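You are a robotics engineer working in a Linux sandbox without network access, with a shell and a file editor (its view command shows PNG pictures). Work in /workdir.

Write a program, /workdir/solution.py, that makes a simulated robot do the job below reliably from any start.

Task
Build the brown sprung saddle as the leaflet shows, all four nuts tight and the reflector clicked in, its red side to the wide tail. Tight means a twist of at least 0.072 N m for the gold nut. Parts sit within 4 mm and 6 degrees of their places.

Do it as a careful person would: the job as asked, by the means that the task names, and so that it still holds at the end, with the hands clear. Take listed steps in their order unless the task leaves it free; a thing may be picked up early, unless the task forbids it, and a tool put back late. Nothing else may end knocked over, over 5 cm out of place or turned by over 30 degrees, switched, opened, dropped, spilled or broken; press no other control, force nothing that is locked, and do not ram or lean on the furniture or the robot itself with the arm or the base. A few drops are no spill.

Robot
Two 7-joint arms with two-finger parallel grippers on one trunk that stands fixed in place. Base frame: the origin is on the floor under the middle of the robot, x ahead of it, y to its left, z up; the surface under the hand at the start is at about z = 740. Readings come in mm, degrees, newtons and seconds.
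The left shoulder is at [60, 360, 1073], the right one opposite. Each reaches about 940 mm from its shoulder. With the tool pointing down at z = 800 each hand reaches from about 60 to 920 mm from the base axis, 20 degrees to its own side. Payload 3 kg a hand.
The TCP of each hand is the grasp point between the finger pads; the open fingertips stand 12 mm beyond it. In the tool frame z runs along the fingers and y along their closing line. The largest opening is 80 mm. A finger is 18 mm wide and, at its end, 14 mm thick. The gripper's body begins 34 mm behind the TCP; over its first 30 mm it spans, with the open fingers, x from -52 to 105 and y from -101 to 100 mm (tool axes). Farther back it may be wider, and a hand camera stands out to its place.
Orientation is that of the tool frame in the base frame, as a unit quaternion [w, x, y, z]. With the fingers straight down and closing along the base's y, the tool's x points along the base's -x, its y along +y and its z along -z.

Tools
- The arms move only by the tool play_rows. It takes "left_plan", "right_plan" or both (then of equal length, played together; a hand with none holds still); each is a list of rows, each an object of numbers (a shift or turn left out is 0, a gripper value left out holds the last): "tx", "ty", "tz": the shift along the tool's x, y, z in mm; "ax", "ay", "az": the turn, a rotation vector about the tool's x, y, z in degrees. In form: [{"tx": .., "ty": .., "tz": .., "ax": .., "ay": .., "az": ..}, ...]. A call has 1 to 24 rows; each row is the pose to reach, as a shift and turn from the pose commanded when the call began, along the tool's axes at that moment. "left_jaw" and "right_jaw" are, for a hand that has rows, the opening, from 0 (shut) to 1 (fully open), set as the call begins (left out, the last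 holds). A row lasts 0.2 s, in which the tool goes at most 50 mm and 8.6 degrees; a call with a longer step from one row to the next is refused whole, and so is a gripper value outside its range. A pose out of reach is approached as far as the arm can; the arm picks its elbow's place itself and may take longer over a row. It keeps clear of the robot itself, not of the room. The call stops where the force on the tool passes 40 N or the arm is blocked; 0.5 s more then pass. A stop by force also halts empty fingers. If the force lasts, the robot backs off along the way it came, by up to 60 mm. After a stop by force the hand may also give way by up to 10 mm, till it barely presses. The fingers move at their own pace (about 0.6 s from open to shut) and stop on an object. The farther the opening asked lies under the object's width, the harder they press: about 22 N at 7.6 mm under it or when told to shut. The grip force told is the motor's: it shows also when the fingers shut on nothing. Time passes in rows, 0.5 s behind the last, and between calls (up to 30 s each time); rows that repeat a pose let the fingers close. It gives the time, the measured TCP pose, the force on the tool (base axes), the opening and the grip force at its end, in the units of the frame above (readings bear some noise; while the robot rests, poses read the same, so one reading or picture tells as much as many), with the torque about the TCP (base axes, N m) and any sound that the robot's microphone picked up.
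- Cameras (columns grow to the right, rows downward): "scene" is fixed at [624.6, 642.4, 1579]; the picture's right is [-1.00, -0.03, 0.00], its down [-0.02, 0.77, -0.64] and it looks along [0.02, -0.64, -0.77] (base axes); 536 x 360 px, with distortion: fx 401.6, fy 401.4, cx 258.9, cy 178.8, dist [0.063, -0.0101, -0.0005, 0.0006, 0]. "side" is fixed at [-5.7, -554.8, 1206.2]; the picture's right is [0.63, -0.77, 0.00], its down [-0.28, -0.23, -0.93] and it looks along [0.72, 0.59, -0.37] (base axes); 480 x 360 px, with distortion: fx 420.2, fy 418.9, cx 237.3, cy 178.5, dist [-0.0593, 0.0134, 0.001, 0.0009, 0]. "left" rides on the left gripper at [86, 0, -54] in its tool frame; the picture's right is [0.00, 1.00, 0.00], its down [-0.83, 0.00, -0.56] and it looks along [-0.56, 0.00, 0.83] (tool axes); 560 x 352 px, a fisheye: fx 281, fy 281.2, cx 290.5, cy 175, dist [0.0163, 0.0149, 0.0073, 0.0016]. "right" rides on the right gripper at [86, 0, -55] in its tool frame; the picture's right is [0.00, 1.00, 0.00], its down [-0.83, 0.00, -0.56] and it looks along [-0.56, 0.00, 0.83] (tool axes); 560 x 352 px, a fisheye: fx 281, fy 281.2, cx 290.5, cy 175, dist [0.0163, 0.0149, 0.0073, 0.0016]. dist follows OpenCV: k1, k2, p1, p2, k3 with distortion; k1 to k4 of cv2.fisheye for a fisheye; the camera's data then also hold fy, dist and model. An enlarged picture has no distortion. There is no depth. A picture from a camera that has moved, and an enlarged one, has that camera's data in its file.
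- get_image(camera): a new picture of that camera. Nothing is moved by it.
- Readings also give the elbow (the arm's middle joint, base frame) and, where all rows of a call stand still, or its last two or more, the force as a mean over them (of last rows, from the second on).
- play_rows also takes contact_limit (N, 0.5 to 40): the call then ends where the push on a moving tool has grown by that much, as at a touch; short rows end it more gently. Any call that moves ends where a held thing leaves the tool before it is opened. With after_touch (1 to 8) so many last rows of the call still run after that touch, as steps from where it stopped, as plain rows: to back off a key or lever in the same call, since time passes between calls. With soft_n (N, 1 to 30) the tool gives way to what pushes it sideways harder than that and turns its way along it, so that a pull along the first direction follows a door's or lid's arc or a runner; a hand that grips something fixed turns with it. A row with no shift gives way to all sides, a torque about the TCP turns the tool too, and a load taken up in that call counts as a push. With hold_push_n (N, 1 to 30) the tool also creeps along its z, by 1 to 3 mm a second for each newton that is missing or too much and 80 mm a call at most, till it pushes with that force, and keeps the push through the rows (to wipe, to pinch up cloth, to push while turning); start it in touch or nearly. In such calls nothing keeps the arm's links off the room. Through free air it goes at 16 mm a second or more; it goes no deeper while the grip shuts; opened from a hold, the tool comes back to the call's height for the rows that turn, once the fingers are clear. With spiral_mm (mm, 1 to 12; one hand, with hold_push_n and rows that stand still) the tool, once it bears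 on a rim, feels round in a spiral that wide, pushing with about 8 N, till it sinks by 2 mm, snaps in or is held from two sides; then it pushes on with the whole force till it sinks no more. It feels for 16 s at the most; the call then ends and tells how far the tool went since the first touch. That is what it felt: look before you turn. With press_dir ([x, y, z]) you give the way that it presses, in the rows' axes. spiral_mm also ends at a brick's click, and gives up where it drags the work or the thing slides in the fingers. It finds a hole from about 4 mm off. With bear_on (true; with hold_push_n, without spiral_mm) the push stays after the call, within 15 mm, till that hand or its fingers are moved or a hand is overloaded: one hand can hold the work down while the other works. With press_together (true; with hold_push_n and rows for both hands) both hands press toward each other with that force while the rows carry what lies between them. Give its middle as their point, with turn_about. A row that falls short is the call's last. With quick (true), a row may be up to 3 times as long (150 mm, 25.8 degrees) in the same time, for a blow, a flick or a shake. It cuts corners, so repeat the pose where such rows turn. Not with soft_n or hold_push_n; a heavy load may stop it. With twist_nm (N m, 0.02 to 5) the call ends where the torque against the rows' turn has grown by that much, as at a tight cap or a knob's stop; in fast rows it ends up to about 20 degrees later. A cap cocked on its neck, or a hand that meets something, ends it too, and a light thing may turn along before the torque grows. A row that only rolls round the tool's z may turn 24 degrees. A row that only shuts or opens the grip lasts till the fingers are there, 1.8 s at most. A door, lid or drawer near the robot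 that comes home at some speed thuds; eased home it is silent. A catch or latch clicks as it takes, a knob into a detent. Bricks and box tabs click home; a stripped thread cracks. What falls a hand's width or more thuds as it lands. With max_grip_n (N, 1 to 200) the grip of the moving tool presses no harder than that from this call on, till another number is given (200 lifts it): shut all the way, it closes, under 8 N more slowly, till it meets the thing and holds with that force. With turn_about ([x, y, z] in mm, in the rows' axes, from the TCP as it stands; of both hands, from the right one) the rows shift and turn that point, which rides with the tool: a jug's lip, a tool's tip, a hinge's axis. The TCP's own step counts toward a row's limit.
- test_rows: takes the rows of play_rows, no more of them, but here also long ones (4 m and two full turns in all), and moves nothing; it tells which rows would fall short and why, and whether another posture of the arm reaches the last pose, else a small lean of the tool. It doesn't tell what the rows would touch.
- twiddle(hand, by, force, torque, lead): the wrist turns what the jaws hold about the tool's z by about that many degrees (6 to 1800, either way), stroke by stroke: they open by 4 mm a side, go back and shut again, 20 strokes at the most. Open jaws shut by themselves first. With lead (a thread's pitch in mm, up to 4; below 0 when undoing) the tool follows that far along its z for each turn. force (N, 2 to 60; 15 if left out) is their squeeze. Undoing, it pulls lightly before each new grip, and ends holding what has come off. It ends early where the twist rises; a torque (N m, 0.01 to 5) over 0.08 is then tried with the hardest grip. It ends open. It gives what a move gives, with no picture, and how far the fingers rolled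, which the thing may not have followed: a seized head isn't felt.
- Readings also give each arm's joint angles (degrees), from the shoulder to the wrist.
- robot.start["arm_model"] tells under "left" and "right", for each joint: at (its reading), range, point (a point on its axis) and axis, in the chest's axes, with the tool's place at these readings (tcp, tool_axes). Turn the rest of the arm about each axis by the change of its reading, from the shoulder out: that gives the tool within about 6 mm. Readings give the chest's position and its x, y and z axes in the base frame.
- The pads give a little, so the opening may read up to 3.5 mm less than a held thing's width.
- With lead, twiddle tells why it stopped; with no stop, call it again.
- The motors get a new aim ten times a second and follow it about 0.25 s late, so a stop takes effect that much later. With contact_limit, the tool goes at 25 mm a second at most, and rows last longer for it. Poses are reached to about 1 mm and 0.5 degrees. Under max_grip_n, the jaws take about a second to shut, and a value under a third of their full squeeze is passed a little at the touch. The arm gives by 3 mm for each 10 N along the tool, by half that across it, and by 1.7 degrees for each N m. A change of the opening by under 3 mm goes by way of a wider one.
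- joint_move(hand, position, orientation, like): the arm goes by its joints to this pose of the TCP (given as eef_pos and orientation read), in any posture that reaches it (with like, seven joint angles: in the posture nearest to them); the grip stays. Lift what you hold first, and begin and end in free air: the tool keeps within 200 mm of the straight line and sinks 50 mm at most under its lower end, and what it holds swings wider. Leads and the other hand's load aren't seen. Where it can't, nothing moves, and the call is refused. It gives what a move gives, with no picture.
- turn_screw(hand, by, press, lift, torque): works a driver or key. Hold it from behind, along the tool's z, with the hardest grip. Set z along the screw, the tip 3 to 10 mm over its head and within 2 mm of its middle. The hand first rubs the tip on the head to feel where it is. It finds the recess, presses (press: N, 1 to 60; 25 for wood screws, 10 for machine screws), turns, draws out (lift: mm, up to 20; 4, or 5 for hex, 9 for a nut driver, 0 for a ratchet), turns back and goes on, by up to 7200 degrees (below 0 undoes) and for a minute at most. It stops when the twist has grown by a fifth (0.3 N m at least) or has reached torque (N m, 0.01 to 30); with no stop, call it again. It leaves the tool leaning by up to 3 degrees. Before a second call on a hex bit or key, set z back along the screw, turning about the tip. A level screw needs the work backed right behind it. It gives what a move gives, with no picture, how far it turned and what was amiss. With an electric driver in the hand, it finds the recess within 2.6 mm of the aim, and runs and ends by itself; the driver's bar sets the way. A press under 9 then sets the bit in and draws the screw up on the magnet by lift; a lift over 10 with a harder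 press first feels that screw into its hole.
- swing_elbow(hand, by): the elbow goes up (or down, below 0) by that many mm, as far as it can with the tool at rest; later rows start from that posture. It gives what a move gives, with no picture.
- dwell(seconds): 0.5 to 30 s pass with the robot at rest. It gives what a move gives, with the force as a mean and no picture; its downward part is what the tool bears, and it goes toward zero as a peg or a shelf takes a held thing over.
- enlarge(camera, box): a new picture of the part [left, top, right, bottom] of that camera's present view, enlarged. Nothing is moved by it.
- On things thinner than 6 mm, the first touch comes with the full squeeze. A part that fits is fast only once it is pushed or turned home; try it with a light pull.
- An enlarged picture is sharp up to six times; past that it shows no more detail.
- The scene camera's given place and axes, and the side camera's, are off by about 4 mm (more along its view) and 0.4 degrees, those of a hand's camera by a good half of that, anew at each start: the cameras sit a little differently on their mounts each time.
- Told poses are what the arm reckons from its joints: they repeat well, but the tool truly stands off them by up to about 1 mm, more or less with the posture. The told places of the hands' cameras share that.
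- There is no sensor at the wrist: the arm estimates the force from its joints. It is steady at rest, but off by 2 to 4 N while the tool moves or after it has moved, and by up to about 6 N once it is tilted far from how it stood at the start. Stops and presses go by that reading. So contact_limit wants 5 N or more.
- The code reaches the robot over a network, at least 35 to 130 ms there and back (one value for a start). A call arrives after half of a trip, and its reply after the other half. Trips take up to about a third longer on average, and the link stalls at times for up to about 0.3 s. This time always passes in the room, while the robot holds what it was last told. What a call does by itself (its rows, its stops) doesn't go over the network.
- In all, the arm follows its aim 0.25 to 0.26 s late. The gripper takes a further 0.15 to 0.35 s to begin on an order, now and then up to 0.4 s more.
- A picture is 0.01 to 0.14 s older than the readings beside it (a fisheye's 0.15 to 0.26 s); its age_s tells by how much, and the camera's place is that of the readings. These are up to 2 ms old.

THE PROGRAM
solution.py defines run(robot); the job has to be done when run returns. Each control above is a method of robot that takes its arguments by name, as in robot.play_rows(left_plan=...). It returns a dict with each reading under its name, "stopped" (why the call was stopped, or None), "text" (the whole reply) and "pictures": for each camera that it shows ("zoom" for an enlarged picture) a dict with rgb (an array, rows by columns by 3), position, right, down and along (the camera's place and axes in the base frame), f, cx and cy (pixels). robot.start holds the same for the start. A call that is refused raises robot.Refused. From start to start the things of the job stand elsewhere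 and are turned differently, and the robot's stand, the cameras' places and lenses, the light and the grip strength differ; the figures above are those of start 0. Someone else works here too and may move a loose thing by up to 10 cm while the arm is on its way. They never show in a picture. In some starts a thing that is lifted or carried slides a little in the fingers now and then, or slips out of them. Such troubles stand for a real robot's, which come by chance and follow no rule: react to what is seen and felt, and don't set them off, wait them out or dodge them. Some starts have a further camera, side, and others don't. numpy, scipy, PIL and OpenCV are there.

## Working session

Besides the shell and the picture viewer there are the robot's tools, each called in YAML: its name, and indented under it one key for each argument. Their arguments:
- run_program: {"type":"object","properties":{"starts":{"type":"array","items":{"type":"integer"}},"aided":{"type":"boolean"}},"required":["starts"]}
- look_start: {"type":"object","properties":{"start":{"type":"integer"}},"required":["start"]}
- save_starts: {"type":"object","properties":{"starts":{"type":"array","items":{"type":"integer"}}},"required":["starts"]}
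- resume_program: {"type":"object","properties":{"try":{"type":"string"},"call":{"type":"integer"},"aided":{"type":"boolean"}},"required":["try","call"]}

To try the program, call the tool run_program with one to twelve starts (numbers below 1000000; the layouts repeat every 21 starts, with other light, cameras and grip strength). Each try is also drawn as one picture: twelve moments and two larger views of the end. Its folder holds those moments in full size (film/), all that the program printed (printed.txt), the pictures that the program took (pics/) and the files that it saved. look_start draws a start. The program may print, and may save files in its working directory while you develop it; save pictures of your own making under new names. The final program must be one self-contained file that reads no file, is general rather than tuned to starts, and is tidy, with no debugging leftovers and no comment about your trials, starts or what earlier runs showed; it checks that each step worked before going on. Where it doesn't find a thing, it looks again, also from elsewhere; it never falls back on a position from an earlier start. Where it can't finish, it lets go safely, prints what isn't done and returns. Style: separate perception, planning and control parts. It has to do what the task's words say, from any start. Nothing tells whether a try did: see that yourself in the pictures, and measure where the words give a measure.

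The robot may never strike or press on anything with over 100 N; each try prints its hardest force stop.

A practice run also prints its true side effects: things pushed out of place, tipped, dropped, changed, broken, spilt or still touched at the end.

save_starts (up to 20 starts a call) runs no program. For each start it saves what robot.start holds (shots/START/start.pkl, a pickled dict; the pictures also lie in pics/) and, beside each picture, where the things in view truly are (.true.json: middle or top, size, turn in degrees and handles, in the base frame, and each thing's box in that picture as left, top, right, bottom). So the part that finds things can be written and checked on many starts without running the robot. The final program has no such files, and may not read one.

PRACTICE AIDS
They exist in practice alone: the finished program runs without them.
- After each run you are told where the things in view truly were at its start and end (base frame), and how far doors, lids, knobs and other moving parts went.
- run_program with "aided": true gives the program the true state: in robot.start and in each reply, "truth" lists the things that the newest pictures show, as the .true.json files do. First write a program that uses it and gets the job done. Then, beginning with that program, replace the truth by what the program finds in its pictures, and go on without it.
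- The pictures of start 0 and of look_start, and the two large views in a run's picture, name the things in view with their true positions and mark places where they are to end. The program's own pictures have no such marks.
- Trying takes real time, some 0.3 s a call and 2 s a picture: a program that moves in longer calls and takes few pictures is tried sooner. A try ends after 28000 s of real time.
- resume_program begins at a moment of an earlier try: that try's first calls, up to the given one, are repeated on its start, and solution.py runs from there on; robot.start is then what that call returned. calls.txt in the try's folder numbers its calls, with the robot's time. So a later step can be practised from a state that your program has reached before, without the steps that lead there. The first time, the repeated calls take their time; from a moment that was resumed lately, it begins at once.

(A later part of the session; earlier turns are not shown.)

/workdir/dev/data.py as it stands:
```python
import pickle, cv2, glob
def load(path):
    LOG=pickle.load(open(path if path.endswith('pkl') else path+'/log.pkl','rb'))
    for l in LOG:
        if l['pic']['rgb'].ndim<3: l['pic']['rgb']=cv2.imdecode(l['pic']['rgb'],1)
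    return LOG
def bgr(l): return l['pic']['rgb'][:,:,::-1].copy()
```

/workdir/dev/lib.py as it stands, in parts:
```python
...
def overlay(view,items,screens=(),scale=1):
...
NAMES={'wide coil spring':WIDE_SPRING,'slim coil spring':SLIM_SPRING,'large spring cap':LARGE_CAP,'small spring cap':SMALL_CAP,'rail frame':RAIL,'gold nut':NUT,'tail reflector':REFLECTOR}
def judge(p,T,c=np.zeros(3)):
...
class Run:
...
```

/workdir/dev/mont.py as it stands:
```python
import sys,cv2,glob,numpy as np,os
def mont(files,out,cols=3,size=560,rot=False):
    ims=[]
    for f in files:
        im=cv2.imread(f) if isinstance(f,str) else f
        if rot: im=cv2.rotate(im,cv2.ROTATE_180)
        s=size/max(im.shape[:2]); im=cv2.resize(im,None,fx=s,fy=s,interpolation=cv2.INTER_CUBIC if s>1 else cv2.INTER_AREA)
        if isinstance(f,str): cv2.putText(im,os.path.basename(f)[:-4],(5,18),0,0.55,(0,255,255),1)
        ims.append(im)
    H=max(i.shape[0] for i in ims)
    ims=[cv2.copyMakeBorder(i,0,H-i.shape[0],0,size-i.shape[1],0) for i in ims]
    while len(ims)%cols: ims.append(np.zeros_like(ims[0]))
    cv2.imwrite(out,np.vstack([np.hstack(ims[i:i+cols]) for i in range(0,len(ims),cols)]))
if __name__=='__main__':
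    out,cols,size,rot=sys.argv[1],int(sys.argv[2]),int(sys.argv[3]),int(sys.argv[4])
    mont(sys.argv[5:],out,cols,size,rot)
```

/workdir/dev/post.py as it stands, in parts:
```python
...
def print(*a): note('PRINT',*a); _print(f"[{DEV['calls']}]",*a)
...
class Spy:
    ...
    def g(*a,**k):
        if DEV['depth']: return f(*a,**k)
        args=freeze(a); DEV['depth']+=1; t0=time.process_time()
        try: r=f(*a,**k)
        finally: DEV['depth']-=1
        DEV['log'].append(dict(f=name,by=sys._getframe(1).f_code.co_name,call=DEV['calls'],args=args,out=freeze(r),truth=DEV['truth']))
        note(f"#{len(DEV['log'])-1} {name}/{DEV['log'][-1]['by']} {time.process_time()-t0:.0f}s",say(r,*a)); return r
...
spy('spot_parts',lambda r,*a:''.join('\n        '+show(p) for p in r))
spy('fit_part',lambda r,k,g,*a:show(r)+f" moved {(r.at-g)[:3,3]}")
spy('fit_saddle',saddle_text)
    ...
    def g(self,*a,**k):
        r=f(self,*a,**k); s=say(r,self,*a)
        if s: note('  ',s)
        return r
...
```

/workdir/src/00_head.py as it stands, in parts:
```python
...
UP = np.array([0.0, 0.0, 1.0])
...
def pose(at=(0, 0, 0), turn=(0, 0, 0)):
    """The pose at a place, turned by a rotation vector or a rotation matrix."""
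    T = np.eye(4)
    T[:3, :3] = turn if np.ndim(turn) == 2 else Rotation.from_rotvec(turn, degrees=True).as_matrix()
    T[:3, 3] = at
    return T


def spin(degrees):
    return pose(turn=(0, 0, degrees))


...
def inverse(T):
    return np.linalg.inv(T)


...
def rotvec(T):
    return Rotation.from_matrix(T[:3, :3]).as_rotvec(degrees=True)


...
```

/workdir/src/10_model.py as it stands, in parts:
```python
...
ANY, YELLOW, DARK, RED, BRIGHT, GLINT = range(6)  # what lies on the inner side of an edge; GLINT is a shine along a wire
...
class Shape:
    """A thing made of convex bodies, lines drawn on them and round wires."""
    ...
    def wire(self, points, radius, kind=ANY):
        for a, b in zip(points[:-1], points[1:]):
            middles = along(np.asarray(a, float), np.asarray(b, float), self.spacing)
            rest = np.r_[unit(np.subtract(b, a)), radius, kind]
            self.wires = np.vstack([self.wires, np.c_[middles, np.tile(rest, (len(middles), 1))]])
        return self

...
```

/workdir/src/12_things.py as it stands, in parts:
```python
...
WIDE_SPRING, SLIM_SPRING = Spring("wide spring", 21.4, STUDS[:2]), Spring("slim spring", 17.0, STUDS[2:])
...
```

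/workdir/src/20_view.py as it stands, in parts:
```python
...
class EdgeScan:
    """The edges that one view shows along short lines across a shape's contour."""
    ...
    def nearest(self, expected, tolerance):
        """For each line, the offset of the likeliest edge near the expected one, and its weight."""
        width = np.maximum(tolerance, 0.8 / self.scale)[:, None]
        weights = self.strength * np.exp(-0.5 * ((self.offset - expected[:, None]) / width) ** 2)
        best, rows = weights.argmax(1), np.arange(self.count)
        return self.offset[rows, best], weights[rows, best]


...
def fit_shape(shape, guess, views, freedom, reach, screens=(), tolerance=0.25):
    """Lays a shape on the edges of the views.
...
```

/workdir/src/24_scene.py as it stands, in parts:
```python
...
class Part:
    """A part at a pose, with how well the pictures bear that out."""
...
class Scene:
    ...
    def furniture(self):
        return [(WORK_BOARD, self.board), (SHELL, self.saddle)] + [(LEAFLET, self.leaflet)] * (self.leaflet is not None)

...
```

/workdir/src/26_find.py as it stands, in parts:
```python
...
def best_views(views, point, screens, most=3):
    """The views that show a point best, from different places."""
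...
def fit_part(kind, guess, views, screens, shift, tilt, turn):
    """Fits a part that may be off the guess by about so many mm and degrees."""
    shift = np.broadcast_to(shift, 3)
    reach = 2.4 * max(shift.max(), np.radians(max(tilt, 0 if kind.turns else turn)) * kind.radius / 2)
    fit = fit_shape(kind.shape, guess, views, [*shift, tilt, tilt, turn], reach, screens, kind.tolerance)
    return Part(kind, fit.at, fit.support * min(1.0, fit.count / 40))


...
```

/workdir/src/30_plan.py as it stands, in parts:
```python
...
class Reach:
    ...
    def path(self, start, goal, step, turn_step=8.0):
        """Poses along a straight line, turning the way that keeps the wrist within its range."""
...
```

View /tmp/m.png

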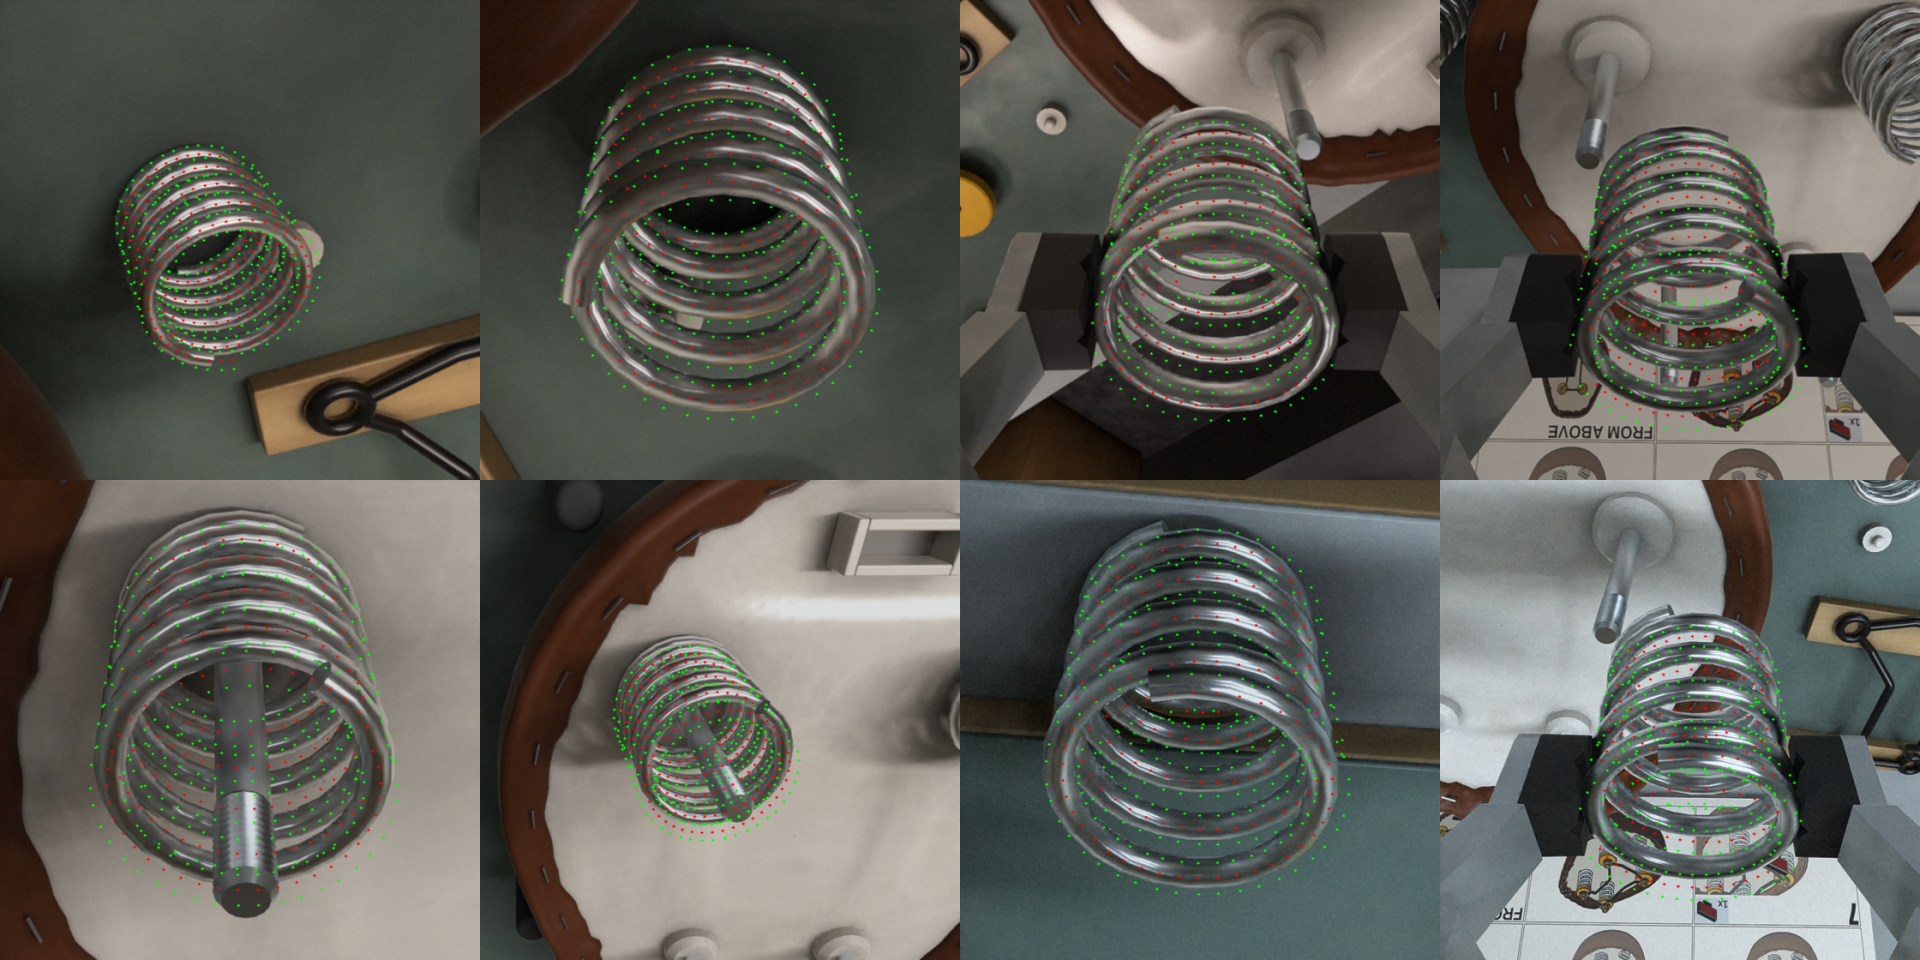

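```bash
cd /workdir; cat > /tmp/a.py <<'E'
import sys; sys.path.insert(0,'dev')
from lib import *
ims=[]
def edge_spring(radius,w=2.25,kind=ANY):
    turns = np.linspace(-2.5, 2.5, 101)
    heights = np.interp(turns, [-2.5, -1.73, 1.73, 2.5], [-21.4, -18.4, 18.4, 21.4])
    a = 2 * np.pi * (turns + 2.5)
    return Shape(2.5).wire(np.c_[radius * np.cos(a), radius * np.sin(a), heights], w, kind)
S=edge_spring(21.4-2.45)
for run,ks in (('015_start5',(9,12,36,44,46,48)),('015_start3',(11,12))):
    R=Run(run)
    for k in ks:
        e=R[k]; a=e['args']
        if e['f']=='fit_part':
            views=a[2]; g=a[1]; scr=a[3]
            fits=[fit_shape(S,g@spin(t),views,[2,2,2,2,2,15],5,scr,0.25) for t in range(0,360,30)]
        else:
            views=a[1]; g=a[0].at
            fits=[fit_shape(S,g@spin(t),views,[2,.3,2,.7,2,15],5,(),0.25) for t in range(0,360,30)]
        f=max(fits,key=lambda f:f.support)
        print(run,k,e['f'],np.array([x.support for x in fits]),(f.at-g)[:3,3],rotvec(inverse(g)@f.at))
        if e['f']=='fit_part': print('    ',judge(Part(WIDE_SPRING,f.at,f.support),e['truth'])[2])
        ims.append(overlay(views[0],[(S,f.at)]))
mont(ims,'/tmp/m.png',4,480)
E
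time python3 /tmp/a.py
```

```text
015_start5 9 fit_part [0.6  0.59 0.57 0.56 0.55 0.54 0.53 0.54 0.52 0.53 0.53 0.6 ] [ 0.33 -0.5  -1.84] [ 0.04 -0.52  0.62]
     ok    wide spring sup 0.60 sc 0.00 at [480. 209. 775.] err [ 0.4 -0.2 -0.3] tilt 0/0 
015_start5 12 fit_part [0.76 0.77 0.73 0.69 0.68 0.67 0.63 0.56 0.58 0.66 0.67 0.74] [ 0.05  0.74 -1.4 ] [ 0.49 -0.29 28.55]
     ok    wide spring sup 0.77 sc 0.00 at [480. 211. 774.] err [ 0.   1.5 -1. ] tilt 0/0 
015_start5 36 fit_held [0.72 0.7  0.66 0.63 0.63 0.58 0.6  0.57 0.53 0.62 0.68 0.72] [0.29 0.05 1.91] [ -0.29   0.16 -27.08]
015_start5 44 fit_held [0.59 0.65 0.68 0.65 0.52 0.53 0.52 0.54 0.52 0.53 0.54 0.56] [-1.45  0.04  0.9 ] [-0.08  0.73 62.7 ]
015_start5 46 fit_part [0.48 0.65 0.63 0.6  0.58 0.56 0.51 0.54 0.53 0.53 0.52 0.49] [-1.06  0.04 -3.49] [ 0.5   0.02 35.15]
     ok    wide spring sup 0.65 sc 0.00 at [481.  -5. 852.] err [ 0.7  0.2 -1.2] tilt 0/0 
015_start5 48 fit_part [0.52 0.57 0.56 0.52 0.53 0.51 0.48 0.5  0.5  0.5  0.49 0.54] [-1.53 -0.15 -3.1 ] [ 0.71 -0.41 27.01]
     ok    wide spring sup 0.57 sc 0.00 at [480.  -5. 852.] err [ 0.2 -0.  -0.8] tilt 1/0 
015_start3 11 fit_part [0.76 0.73 0.68 0.66 0.65 0.63 0.61 0.59 0.69 0.71 0.75 0.77] [ 0.78 -1.24 -2.59] [  0.39   0.05 -27.61]
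     ok    wide spring sup 0.77 sc 0.00 at [509. 180. 763.] err [ 1.1  0.2 -0.4] tilt 0/0 
015_start3 12 fit_held [0.69 0.66 0.63 0.62 0.61 0.52 0.56 0.55 0.54 0.54 0.68 0.7 ] [-0.69 -0.22  2.27] [  0.12  -0.01 -25.97]
real	0m7.960s
user	0m14.945s
sys	0m0.108s
```

View /tmp/m.png

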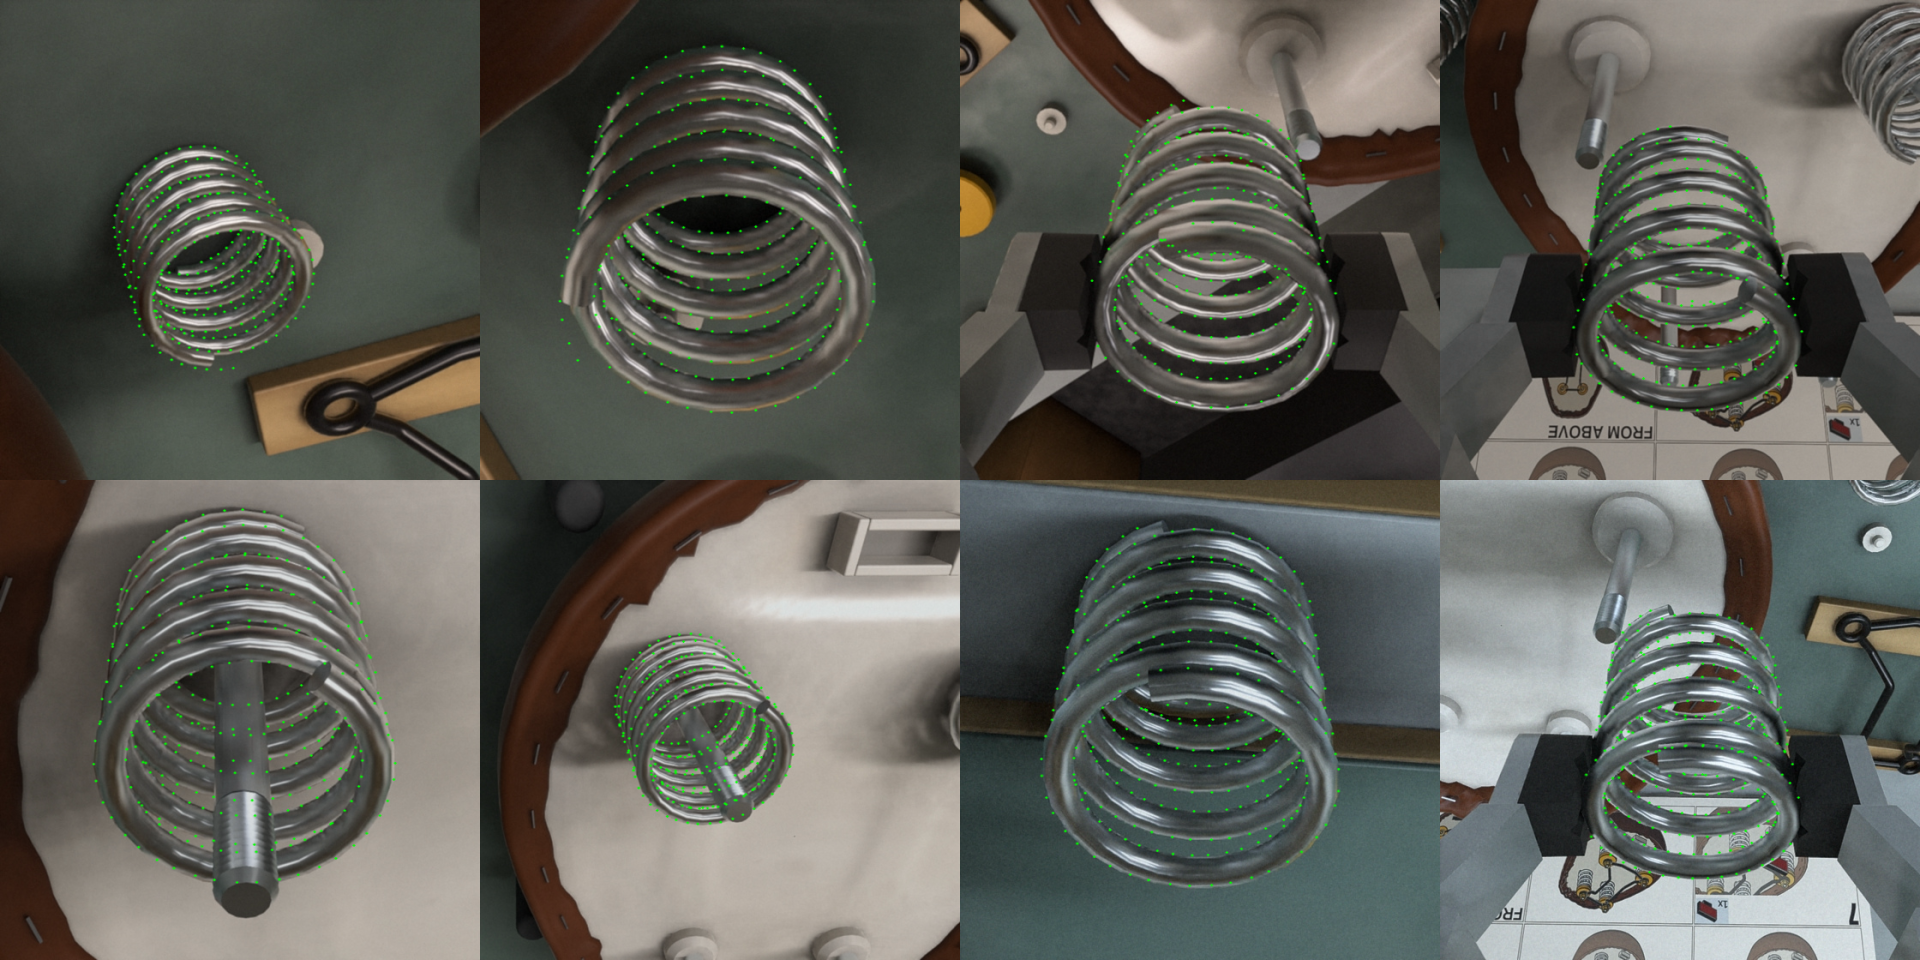

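```bash
cd /workdir; cat dev/data.py dev/spr.py; sed -n 1,59p dev/collect.py | cut -c1-200; ls runs; ls runs/00[3-7]*/ | head -40
```

```text
import pickle, cv2, glob
def load(path):
    LOG=pickle.load(open(path if path.endswith('pkl') else path+'/log.pkl','rb'))
    for l in LOG:
        if l['pic']['rgb'].ndim<3: l['pic']['rgb']=cv2.imdecode(l['pic']['rgb'],1)
    return LOG
def bgr(l): return l['pic']['rgb'][:,:,::-1].copy()
import sys; sys.path.insert(0,'dev')
from dims import *
import pickle,time
D=dataset('runs/007*')
def helix(R,knee,zk,top,n=100):
    t=np.linspace(-2.5,2.5,n+1); a=2*np.pi*(t+2.5)
    return np.c_[R*np.cos(a),R*np.sin(a),np.interp(t,[-2.5,-knee,knee,2.5],[-top,-zk,zk,top])]
def spring(R,r,knee,zk,top,kind=ANY): return Shape(2.5).wire(helix(R,knee/10,zk,top),r,kind)
ims=[]
for name,R in (('wide',19),('slim',14.7)):
  cases=[];TT=[]
  p0=[R,2.3,17.5,18.4,21.5]
  for ls,t in groups(D,name):
    if t['tilt']: continue
    V=[l['view'] for l in ls]; c=np.array(t['centre']); t0=time.time()
    r=fit_shape(spring(*p0),pose(c,(0,0,t['yaw'])),V,[1,1,1,.3,.3,1],2)
    print(name,round(r.support,2),r.at[:3,3]-c)
    cases.append((V,r.at)); TT.append(t)
  p,ats=fit_dims(spring,p0,cases,3,tol=.4)
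  for (V,_),a in list(zip(cases,ats))[:4]: ims.append(overlay(V[0],[(spring(*p),a)],scale=1.5)[165:675,165:675])
  rng=np.random.default_rng(0)
  for (V,_),a,t in zip(cases,ats,TT):
    c=np.array(t['centre']); g=c+rng.normal(size=3)*[4,4,1]; t0=time.time()
    rs=[fit_shape(spring(*p,GLINT),pose(g,(0,0,t['yaw']+ph+20)),V,[5,5,2,.5,.5,40],12,tolerance=.6) for ph in range(0,360,60)]
    r=max(rs,key=lambda r:r.support)
    print(name,[round(r.support,2) for r in rs],a[:3,3]-c,r.at[:3,3]-c,round(wrapped(heading(r.at[:3,0])-t['yaw'])),round(time.time()-t0,1))
mont(ims,'view/a.png',4,450)

NOMC=np.array([85.6,0,-54.5]); NA=np.array([[0,1,0],[-0.826,0,-0.564],[-0.564,0,0.826]])
def vgo(A,p,R,jaw=None,settle=1):
    for _ in range(4):
        rows=A.rows(p,R,48,8.4)
        last=len(rows)+settle<=24
        if last: rows=rows+[rows[-1]]*settle
        a={A.hand+'_plan':rows[:24]}
        if jaw is not None: a[A.hand+'_jaw']=jaw
        r=A.robot.play_rows(**a); A.sync(r)
        if last or r['stopped']: break
    return r
def zsnap(robot,A,tag,P,rad):
    fake=dict(position=A.p+A.R@NOMC,right=A.R@NA[0],down=A.R@NA[1],along=A.R@NA[2],f=281.,cx=290.5,cy=175.,dist=[.0163,.0149,.0073,.0016],model='fisheye')
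    uv=project(fake,P)[0]; h=max(281*rad/np.linalg.norm(np.array(P)-fake['position']),40)
    box=[int(round(b)) for b in (max(0,uv[0]-h),max(0,uv[1]-h),min(560,uv[0]+h),min(352,uv[1]+h))]
    if box[2]-box[0]<20 or box[3]-box[1]<20: return
    shot(robot,A,tag,box)
def shot(robot,A,tag,box=None):
    r=robot.enlarge(camera=A.hand,box=box) if box else robot.get_image(camera=A.hand)
    pic=dict(r['pictures']['zoom' if box else A.hand])
    LOG.append(dict(tag=tag,hand=A.hand,pic=pic,pose=(A.p,A.R),w=A.last[A.hand+'_gripper_width'],truth=r.get('truth'),box=box))
def run(robot):
    arms={'left':Arm(robot,'left'),'right':Arm(robot,'right')}
    T=robot.start['truth']
    c=np.array([t['centre'] for t in T if t['name']=='brown saddle'][0]); c[2]=0
    park={'left':[400,450,1100],'right':[400,-450,1100]}
    vgo(arms['right'],park['right'],DOWN,settle=0)
    for h,s in (('left',1),('right',-1)):
        A=arms[h]; S=np.array([60,360*s,0])
        def lim(p,reach=770):
            d=(np.array(p,float)-S)*[1,1,0]; n=np.linalg.norm(d)
            return np.array(p,float)-d*max(0,1-reach/n)
        vgo(A,c+[-170,s*230,1040],DOWN,jaw=1); shot(robot,A,'surveyA'); shot(robot,A,'surveyAz',[130,0,450,270]); shot(robot,A,'fingers',[140,220,440,352])
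        vgo(A,lim(c+[40,s*230,1040]),DOWN); shot(robot,A,'surveyB'); shot(robot,A,'surveyBz',[130,0,450,270])
        vgo(A,c+[-230,s*300,900],DOWN,jaw=0,settle=3); shot(robot,A,'shut',[235,230,345,340])
        vgo(A,c+[-230,s*300,900],DOWN,jaw=1,settle=5); shot(robot,A,'fingerL',[140,230,250,340]); shot(robot,A,'fingerR',[330,230,440,340])
        vgo(A,c+[-230,s*300,1000],DOWN,settle=0)
        vgo(A,c+[-200,s*40,1040],DOWN); shot(robot,A,'surveyC')
        for k,d in enumerate(([-50,60,990],[-50,-60,990])):
            vgo(A,lim(c+d),DOWN); zsnap(robot,A,f'saddle{k}',c+[-20,0,865],105)
        vgo(A,lim(c+[0,s*20,990]),pose(-s*70)); zsnap(robot,A,'saddle2',c+[-20,0,865],105)
        vgo(A,lim(c+[60,s*260,1020]),pose(-s*70)); shot(robot,A,'surveyD')
        T=robot.get_image(camera='scene')['truth']+robot.start['truth']
        seen=[]
        for t in T:
            P=np.array(t['centre']); n=t['name']
            if 'saddle' in n or any(n==m and np.linalg.norm(P-q)<8 for m,q in seen): continue
            seen.append((n,P))
            side=1 if P[1]-c[1]>0 else -1
            if side!=s or ('nut' in n and sum(m==n for m,q in seen)>2): continue
            away=np.degrees(np.arctan2(c[1]-P[1],c[0]-P[0]))
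            yaw=float(np.clip(away,-75,75)) if np.linalg.norm((P-c)[:2])<230 else 0
            for k,dy in enumerate((60,-60)):
                vgo(A,lim(Z(P,930)+Rz(yaw)@[-20,dy,0]),pose(yaw)); zsnap(robot,A,f'{n}#{len(seen)}#{k}',P,100 if 'rail' in n else 50)
                if LOG[-1]['tag'].startswith(n): LOG[-1]['aim']=P
        vgo(A,Z(A.p,1000),A.R,settle=0); vgo(A,park[h],DOWN,settle=0)
    for l in LOG: l['pic']['rgb']=cv2.imencode('.png',l['pic']['rgb'])[1]
    dump()
002_start0
003_start0
004_start5
005_start5
006_start5
007_start1
007_start15
007_start2
008_start5
009_start5
010_start5
011_start5
012_start5
013_start5
014_start5
015_start3
015_start5
runs/003_start0/:
calls.txt
film
film.png
pics
printed.txt
solution.py

runs/004_start5/:
calls.txt
film
film.png
log.pkl
pics
printed.txt
solution.py

runs/005_start5/:
calls.txt
film
film.png
log.pkl
pics
printed.txt
solution.py

runs/006_start5/:
calls.txt
film
film.png
log.pkl
pics
printed.txt
solution.py

runs/007_start1/:
calls.txt
film
film.png
log.pkl
```

```bash
cd /workdir; sed -n 1,50p dev/dims.py | cut -c1-220
```

```text
import sys; sys.path.insert(0,'dev')
from fing import *
from scipy.spatial import cKDTree
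from scipy.optimize import least_squares
PT=PTS+[2.5,0,-4.0]
_c={}
def dataset(pattern,PT=PT):
    out=[]
    for f in sorted(glob.glob(pattern)):
        LOG=load(f+'/log.pkl'); mounts={}
        for h in ('left','right'):
            r,_=cal([l['pic'] for l in LOG if l['tag'] in ('fingerL','fingerR','fingers') and l['hand']==h],80,PT)
            F=r.at@pose(-M[:3,3]); mounts[h]=inverse(F)@M; print(f,h,mounts[h][:3,3]-M[:3,3],rotvec(F))
            assert r.support>.7,(f,h,r.support)
        for l in LOG:
            l['tool']=told(l['pic'])@inverse(M); l['view']=View(l['tool']@mounts[l['hand']],l['pic']); l['run']=f
        out+=LOG
    return out
def groups(D,name):
    G={}
    for l in D:
        if l['tag'].startswith(name): G.setdefault((l['run'],l['tag'][:-2]),[]).append(l)
    out=[]
    for k,ls in G.items():
        c=[t for l in ls for t in (l['truth'] or []) if t['name']==k[1].split('#')[0] and np.linalg.norm(np.array(t['centre'])-ls[0]['aim'])<3]
        if c: out.append((ls,c[0]))
    return out
def fit_dims(build,p0,cases,rounds=3,tol=.3,free=6):
    p=np.array(p0,float); ats=[a for _,a in cases]
    for _ in range(rounds):
        S=build(*p); meas=[]
        for (V,_),a in zip(cases,ats):
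            m=[]
            for v in V:
                sc=EdgeScan(S,a,v,2.0,())
                if not sc.count: continue
                o,w=sc.nearest(np.zeros(sc.count),tol); k=w>.3
                m.append((v,sc.pixels[k]+sc.across[k]*(o*sc.scale)[k,None],sc.across[k],sc.scale[k],w[k]))
            meas.append(m)
        def one(S,a,m):
            o=[]
            for v,px,ac,s,w in m:
                P,T,N,K=S.contour(carry(inverse(a),v.eye)); q=v.pixels(carry(a,P)); n=v.pixels(carry(a,P+.1*N))-q; t=unit(v.pixels(carry(a,P+.1*T))-q)
                n=unit(n-t*(n*t).sum(1,keepdims=True))
                i=cKDTree(np.c_[q,n*8]).query(np.c_[px,ac*8])[1]
                o.append(np.clip(((px-q[i])*n[i]).sum(1)/s,-1,1)*np.sqrt(w))
            return np.hstack(o)
        Ss=[build(*(p+.03*e)) for e in np.eye(len(p))]
        H=np.eye(len(p))*.5; g=np.zeros(len(p)); keep=[]; rr=[]
        for a,m in zip(ats,meas):
```

```bash
cd /workdir; cat > /tmp/b.py <<'E'
import sys; sys.path.insert(0,'dev')
from lib import *
from scipy.spatial import cKDTree
def spring(R,w,N,knee,zk,top):
    N/=10; knee/=10
    t=np.linspace(-N/2,N/2,101); a=2*np.pi*(t+2.5)
    return Shape(2.5).wire(np.c_[R*np.cos(a),R*np.sin(a),np.interp(t,[-N/2,-knee,knee,N/2],[-top,-zk,zk,top])],w,ANY)
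cases={WIDE_SPRING:[],SLIM_SPRING:[]}
for run in ('015_start5','015_start3'):
    R=Run(run)
    for k,l in enumerate(R.log):
        if l['f'] not in('fit_part','fit_held'): continue
        e=R[k]; a=e['args']
        if 'spring' not in e['out'].kind.name: continue
        if e['f']=='fit_part':
            T=[t for t in e['truth'] if 'spring' in t['name'] and 'coil' in t['name'] and np.linalg.norm(a[1][:3,3]-t['centre'])<8]
            if not T: continue
            cases[NAMES[T[0]['name']]].append((run,k,e['by'],a[2],pose(T[0]['centre'],(0,0,T[0]['yaw'])),a[3],T[0]))
for kind,C in cases.items():
    print(kind.name,len(C))
    S=spring(kind.radius-2.45,2.25,50,17.3,18.4,21.4)
    for run,k,by,V,g,scr,t in C[:40]:
        fits=[fit_shape(S,g@spin(ph),V,[1,1,1,1,1,15],2.5,scr,0.25) for ph in (-40,0,40,180)]
        f=max(fits,key=lambda f:f.support)
        print(run,k,by,np.array([x.support for x in fits]),(f.at-g)[:3,3],rotvec(inverse(g)@f.at))
E
time python3 /tmp/b.py
```

```text
wide spring 33
015_start5 9 inspect [0.57 0.6  0.6  0.55] [ 0.38 -0.25  0.08] [-0.15  0.2  37.68]
015_start5 12 pick_up [0.67 0.74 0.74 0.52] [-0.08  1.25 -1.3 ] [-0.16 -0.01 -0.88]
015_start5 20 inspect [0.58 0.62 0.61 0.56] [ 0.55 -0.19 -1.29] [ 0.12 -0.16  0.51]
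015_start5 23 pick_up [0.68 0.75 0.74 0.54] [-0.07  1.25 -0.96] [-0.09 -0.03 -0.23]
015_start5 26 inspect [0.59 0.62 0.62 0.55] [ 0.49 -0.23 -0.77] [ 0.14 -0.09  2.74]
015_start5 29 pick_up [0.63 0.7  0.69 0.56] [-0.59  0.92 -0.61] [-0.21  0.17  1.05]
015_start5 32 inspect [0.54 0.56 0.52 0.55] [-1.32 -0.47 -0.04] [-1.05  0.05  2.8 ]
015_start5 35 pick_up [0.64 0.66 0.68 0.57] [-1.02  1.14 -0.24] [ 0.35  0.21 41.95]
015_start5 38 confirm [0.58 0.64 0.62 0.56] [-1.12  0.61 -0.84] [-0.27 -0.01 -0.06]
015_start5 40 inspect [0.6  0.62 0.6  0.57] [ 0.55 -0.03 -0.78] [ 0.09 -0.13  1.52]
015_start5 43 pick_up [0.68 0.76 0.74 0.61] [ 0.42  0.07 -0.78] [ 0.12 -0.01 -0.94]
015_start5 46 confirm [0.59 0.66 0.64 0.53] [ 0.54  0.18 -1.07] [ 0.23 -0.1   1.17]
015_start5 48 <genexpr> [0.56 0.57 0.55 0.5 ] [ 0.21 -0.   -0.73] [ 0.52 -0.49 -2.49]
015_start5 108 inspect [0.57 0.58 0.56 0.51] [ 0.1   0.02 -1.12] [ 0.59 -0.21  2.05]
015_start5 111 pick_up [0.64 0.68 0.67 0.55] [ 0.29 -0.16 -1.12] [ 0.38 -0.16  1.29]
015_start5 113 inspect [0.58 0.6  0.59 0.55] [ 0.89 -0.39 -0.93] [-0.   -0.72 -1.13]
015_start5 116 pick_up [0.68 0.73 0.72 0.59] [ 0.92 -0.18 -1.26] [ 0.22 -0.5   0.64]
015_start3 8 inspect [0.62 0.64 0.61 0.54] [ 0.37  0.4  -0.07] [-0.43 -0.21  0.73]
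015_start3 11 pick_up [0.73 0.75 0.75 0.59] [ 0.86  0.15 -0.38] [-0.12 -0.42 -0.31]
015_start3 21 inspect [0.62 0.64 0.64 0.55] [ 0.02  0.47 -0.41] [-0.24 -0.62 -4.78]
015_start3 24 pick_up [0.72 0.74 0.73 0.58] [ 0.68  0.11 -0.24] [-0.16 -0.33  0.74]
015_start3 28 inspect [0.64 0.66 0.64 0.6 ] [ 0.48  0.11 -0.31] [-0.38 -0.83 -0.87]
015_start3 31 pick_up [0.71 0.73 0.73 0.59] [ 0.75 -0.13 -0.35] [-0.4  -0.24  3.17]
015_start3 35 inspect [0.61 0.65 0.65 0.59] [ 0.65  0.9  -0.55] [-0.45 -0.5  -0.99]
015_start3 38 pick_up [0.71 0.72 0.73 0.59] [1.1  0.88 0.42] [-0.22 -0.18 39.85]
015_start3 42 inspect [0.62 0.65 0.64 0.6 ] [-0.09  0.09 -0.44] [-0.22 -0.74 -1.38]
015_start3 45 pick_up [0.7  0.74 0.72 0.58] [ 0.42 -0.   -0.24] [-0.28 -0.32  2.7 ]
015_start3 51 inspect [0.65 0.67 0.64 0.6 ] [ 0.13  0.07 -0.3 ] [-0.21 -0.7  -2.7 ]
015_start3 54 pick_up [0.71 0.72 0.71 0.59] [ 0.45  0.02 -0.1 ] [-0.22 -0.35  4.28]
015_start3 62 inspect [0.61 0.64 0.63 0.58] [-0.41  0.39 -0.29] [-0.31 -0.58 -0.41]
015_start3 65 pick_up [0.71 0.73 0.72 0.58] [ 0.15  0.22 -0.11] [-0.34 -0.36  2.92]
015_start3 70 inspect [0.66 0.69 0.68 0.6 ] [ 0.62  0.31 -0.8 ] [ 0.06 -0.42 -5.09]
015_start3 73 pick_up [0.69 0.7  0.72 0.58] [1.05 0.24 0.3 ] [-0.08 -0.14 36.8 ]
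slim spring 2
015_start5 16 inspect [0.67 0.67 0.63 0.53] [-0.49  1.4  -1.44] [  0.2    0.29 -33.15]
015_start5 61 inspect [0.62 0.66 0.61 0.53] [ 0.51 -0.24 -0.14] [ 0.07 -0.15  0.6 ]
real	0m11.368s
user	0m20.807s
sys	0m0.434s
```

```bash
cd /workdir; cat > /tmp/b.py <<'E'
import sys; sys.path.insert(0,'dev')
from lib import *
def spring(R,w=2.25,N=50,knee=17.3,zk=18.4,top=21.4):
    N/=10; knee/=10
    t=np.linspace(-N/2,N/2,101); a=2*np.pi*(t+2.5)
    return Shape(2.5).wire(np.c_[R*np.cos(a),R*np.sin(a),np.interp(t,[-N/2,-knee,knee,N/2],[-top,-zk,zk,top])],w,ANY)
E={k:spring(k.radius-2.45) for k in (WIDE_SPRING,SLIM_SPRING)}
def chance(S,at,V,scr):
    sc=[s for s in (EdgeScan(S,at,v,2.5,scr) for v in V) if s.count]
    return np.mean([np.hstack([s.nearest(np.full(s.count,o),.25)[1] for s in sc]).mean() for o in (-1.5,-1,1,1.5)])
for run,ks in (('015_start5',(5,63,64,10,17,41,60,62)),('015_start3',(5,9,22))):
    R=Run(run)
    for k in ks:
        e=R[k]; sc,views=e['args'][:2]
        print(run,k,e['by'])
        T=[t for l in R.log[max(0,k-3):k+3] for t in l['truth'] if 'coil' in t['name']]
        for p in e['out']:
            if p.kind.look!=GLINT: continue
            scr=sc.furniture()[1:]
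            V=best_views(views,p.at[:3,3]-23*UP,scr)
            t=min(T,key=lambda t:np.linalg.norm(p.at[:3,3]-t['centre']))
            s=f"   {t['name'][:4]} d {np.linalg.norm(p.at[:3,3]-t['centre']):5.1f} | "
            for kind in E:
                g=max((fit_part(kind,p.at@spin(a),V,scr,(3,3,3),3,20) for a in (0,120,240)),key=lambda p:p.support)
                f=max((fit_shape(E[kind],g.at@spin(a),V,[2,2,2,2,2,5],5,scr,.25) for a in range(0,360,60)),key=lambda p:p.support)
                s+=f"{kind.name[:4]} glint {g.support:.2f} edge {f.support:.2f} -{chance(E[kind],f.at,V,scr):.2f} err {(f.at[:3,3]-t['centre']).round(1) if np.linalg.norm(p.at[:3,3]-t['centre'])<20 else ''} | "
            print(s)
E
time python3 /tmp/b.py
```

```text
015_start5 5 _chart
   slim d   2.0 | wide glint 0.16 edge 0.44 -0.35 err [1.2 0.5 2.5] | slim glint 0.29 edge 0.59 -0.41 err [ 0.5 -0.2  1.1] | 
   wide d   0.4 | wide glint 0.17 edge 0.61 -0.51 err [ 0.3 -1.  -0.3] | slim glint 0.15 edge 0.55 -0.48 err [ 0.5  0.6 -0.2] | 
   slim d   4.0 | wide glint 0.13 edge 0.42 -0.37 err [ 2.6 -0.1 -2.1] | slim glint 0.22 edge 0.61 -0.46 err [ 0.9  0.1 -0.1] | 
   wide d   1.5 | wide glint 0.30 edge 0.58 -0.47 err [ 0.9 -0.4 -0.4] | slim glint 0.25 edge 0.53 -0.47 err [-0.2 -1.2  4.2] | 
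015_start5 63 _chart
   slim d   3.7 | wide glint 0.19 edge 0.43 -0.37 err [-3.   6.  -2.3] | slim glint 0.35 edge 0.60 -0.47 err [-0.6  1.4  1.7] | 
   slim d   2.9 | wide glint 0.17 edge 0.44 -0.36 err [-0.2  2.4  2.4] | slim glint 0.27 edge 0.55 -0.45 err [-0.2  0.8  2. ] | 
015_start5 64 _chart
   slim d   2.4 | wide glint 0.19 edge 0.49 -0.41 err [-1.  -1.8  1.7] | slim glint 0.30 edge 0.64 -0.48 err [ 0.8 -0.1  1. ] | 
   slim d   1.1 | wide glint 0.14 edge 0.39 -0.35 err [ 3.7 -2.3  1.8] | slim glint 0.26 edge 0.55 -0.42 err [1.1 0.2 0.3] | 
015_start5 10 inspect
   wide d   0.9 | wide glint 0.43 edge 0.61 -0.42 err [ 0.3 -0.3 -0.9] | slim glint 0.29 edge 0.49 -0.44 err [-2.2  0.7 -0.2] | 
015_start5 17 inspect
   slim d   1.9 | wide glint 0.17 edge 0.37 -0.29 err [-1.5  6.8 -3.6] | slim glint 0.38 edge 0.66 -0.39 err [-0.5  1.5 -1.7] | 
015_start5 41 inspect
   wide d   0.9 | wide glint 0.32 edge 0.61 -0.44 err [ 0.3 -0.1 -1.2] | slim glint 0.24 edge 0.52 -0.44 err [ 2.6 -1.4  0.2] | 
015_start5 60 inspect
   wide d   3.6 | wide glint 0.18 edge 0.58 -0.40 err [ 0.3  0.  -1.8] | slim glint 0.18 edge 0.47 -0.38 err [-1.   1.3 -0.6] | 
015_start5 62 inspect
   slim d   1.2 | wide glint 0.26 edge 0.38 -0.34 err [ 2.   3.7 -1.2] | slim glint 0.46 edge 0.64 -0.43 err [ 0.4 -0.3 -0.5] | 
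015_start3 5 _chart
   slim d   1.3 | wide glint 0.19 edge 0.49 -0.39 err [ 2.2  0.7 -2.4] | slim glint 0.47 edge 0.64 -0.46 err [1.6 0.8 0.8] | 
   slim d   1.4 | wide glint 0.16 edge 0.47 -0.39 err [2.6 0.9 0.3] | slim glint 0.42 edge 0.66 -0.46 err [ 2.4  0.8 -2.9] | 
   slim d 249.1 | wide glint 0.09 edge 0.27 -0.25 err  | slim glint 0.11 edge 0.31 -0.28 err  | 
   wide d   1.0 | wide glint 0.23 edge 0.48 -0.34 err [ 0.5  0.1 -1.7] | slim glint 0.13 edge 0.43 -0.27 err [-1.1 -0.7  1. ] | 
   wide d   1.3 | wide glint 0.22 edge 0.50 -0.38 err [ 0.3  0.5 -0.7] | slim glint 0.16 edge 0.48 -0.39 err [ 0.1 -2.8  3. ] | 
015_start3 9 inspect
   wide d   2.6 | wide glint 0.32 edge 0.64 -0.46 err [ 0.6  0.4 -1. ] | slim glint 0.26 edge 0.55 -0.46 err [-3.8  1.3  1.2] | 
   wide d  15.3 | wide glint 0.27 edge 0.56 -0.42 err [-6.4  6.6 11.7] | slim glint 0.26 edge 0.61 -0.43 err [-9.7  3.9  7.8] | 
015_start3 22 inspect
   wide d   1.8 | wide glint 0.33 edge 0.64 -0.46 err [0.  0.6 0.1] | slim glint 0.20 edge 0.57 -0.48 err [-0.8  0.1  3.6] | 
   wide d   7.6 | wide glint 0.38 edge 0.71 -0.47 err [ 1.  -0.4  7. ] | slim glint 0.28 edge 0.65 -0.46 err [-1.8  4.2  3.3] | 
real	0m38.805s
user	1m15.026s
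sys	0m0.194s
```

```bash
cd /workdir; grep -l spot_parts /tmp/*.py dev/*.py 2>/dev/null; for f in $(grep -l spot_parts /tmp/*.py 2>/dev/null); do echo "== $f"; cat $f | cut -c1-220; done; cat dev/fing.py | cut -c1-200 | head -30
```

```text
dev/chk.py
dev/post.py
import sys; sys.path.insert(0,'dev')
from lib import *
import pickle
M=pose((85.7,0,-54.6),np.array([[0,-.8268,-.5625],[1,0,0],[0,-.5625,.8268]]))
PTS=np.array([[9.12,8.15,12.81],[9.91,8.03,-2.55],[9.94,6.69,-2.81],[-6.79,6.72,-2.77]])-[1.55,0,0]
def pads(w,PTS=PTS):
    S=Shape(0.5); eye=M[:3,3]
    for s in (1,-1):
        f=lambda p,y=None:np.array([p[0],s*((p[1] if y is None else y)+w/2),p[2]])-eye
        A,B,C,D=PTS
        for a,b in ((f(A,1.5),f(A,7.5)),(f(A+(B-A)*.15),f(B)),(f(C),f(D)),(f(D,6.2),f(D,1.0))):
            S.line([a,b][::-s],np.array([.6,0,-.8]),DARK,closed=False)
    return S
def cal(pics,w=80,PTS=PTS):
    V=[View(M,p) for p in pics]
    return fit_shape(pads(w,PTS),pose(M[:3,3]),V,[2.5,2.5,2.5,.2,.2,.2],8,tolerance=0.12),V
if __name__=='__main__':
    ims=[]
    for f in sorted(glob.glob('runs/007*/log.pkl')):
        LOG=load(f)
        for h in ('left','right'):
            g=lambda *ts:[l['pic'] for l in LOG if l['tag'] in ts and l['hand']==h]
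            o=[]
            for ts,w in ((('fingerL','fingerR'),80),(('fingers',),80),(('shut',),0),(('surveyA','surveyB','surveyC'),80)):
                r,V=cal(g(*ts),w); o.append(f"{r.at[:3,3]-M[:3,3]} {rotvec(r.at)} {r.support:.2f}")
                if len(ims)<3: ims.append(overlay(V[0],[(pads(w),r.at)]))
            print(f[5:16],h,*o,sep='\n    ')
    mont(ims,'view/a.png',3,520)
```

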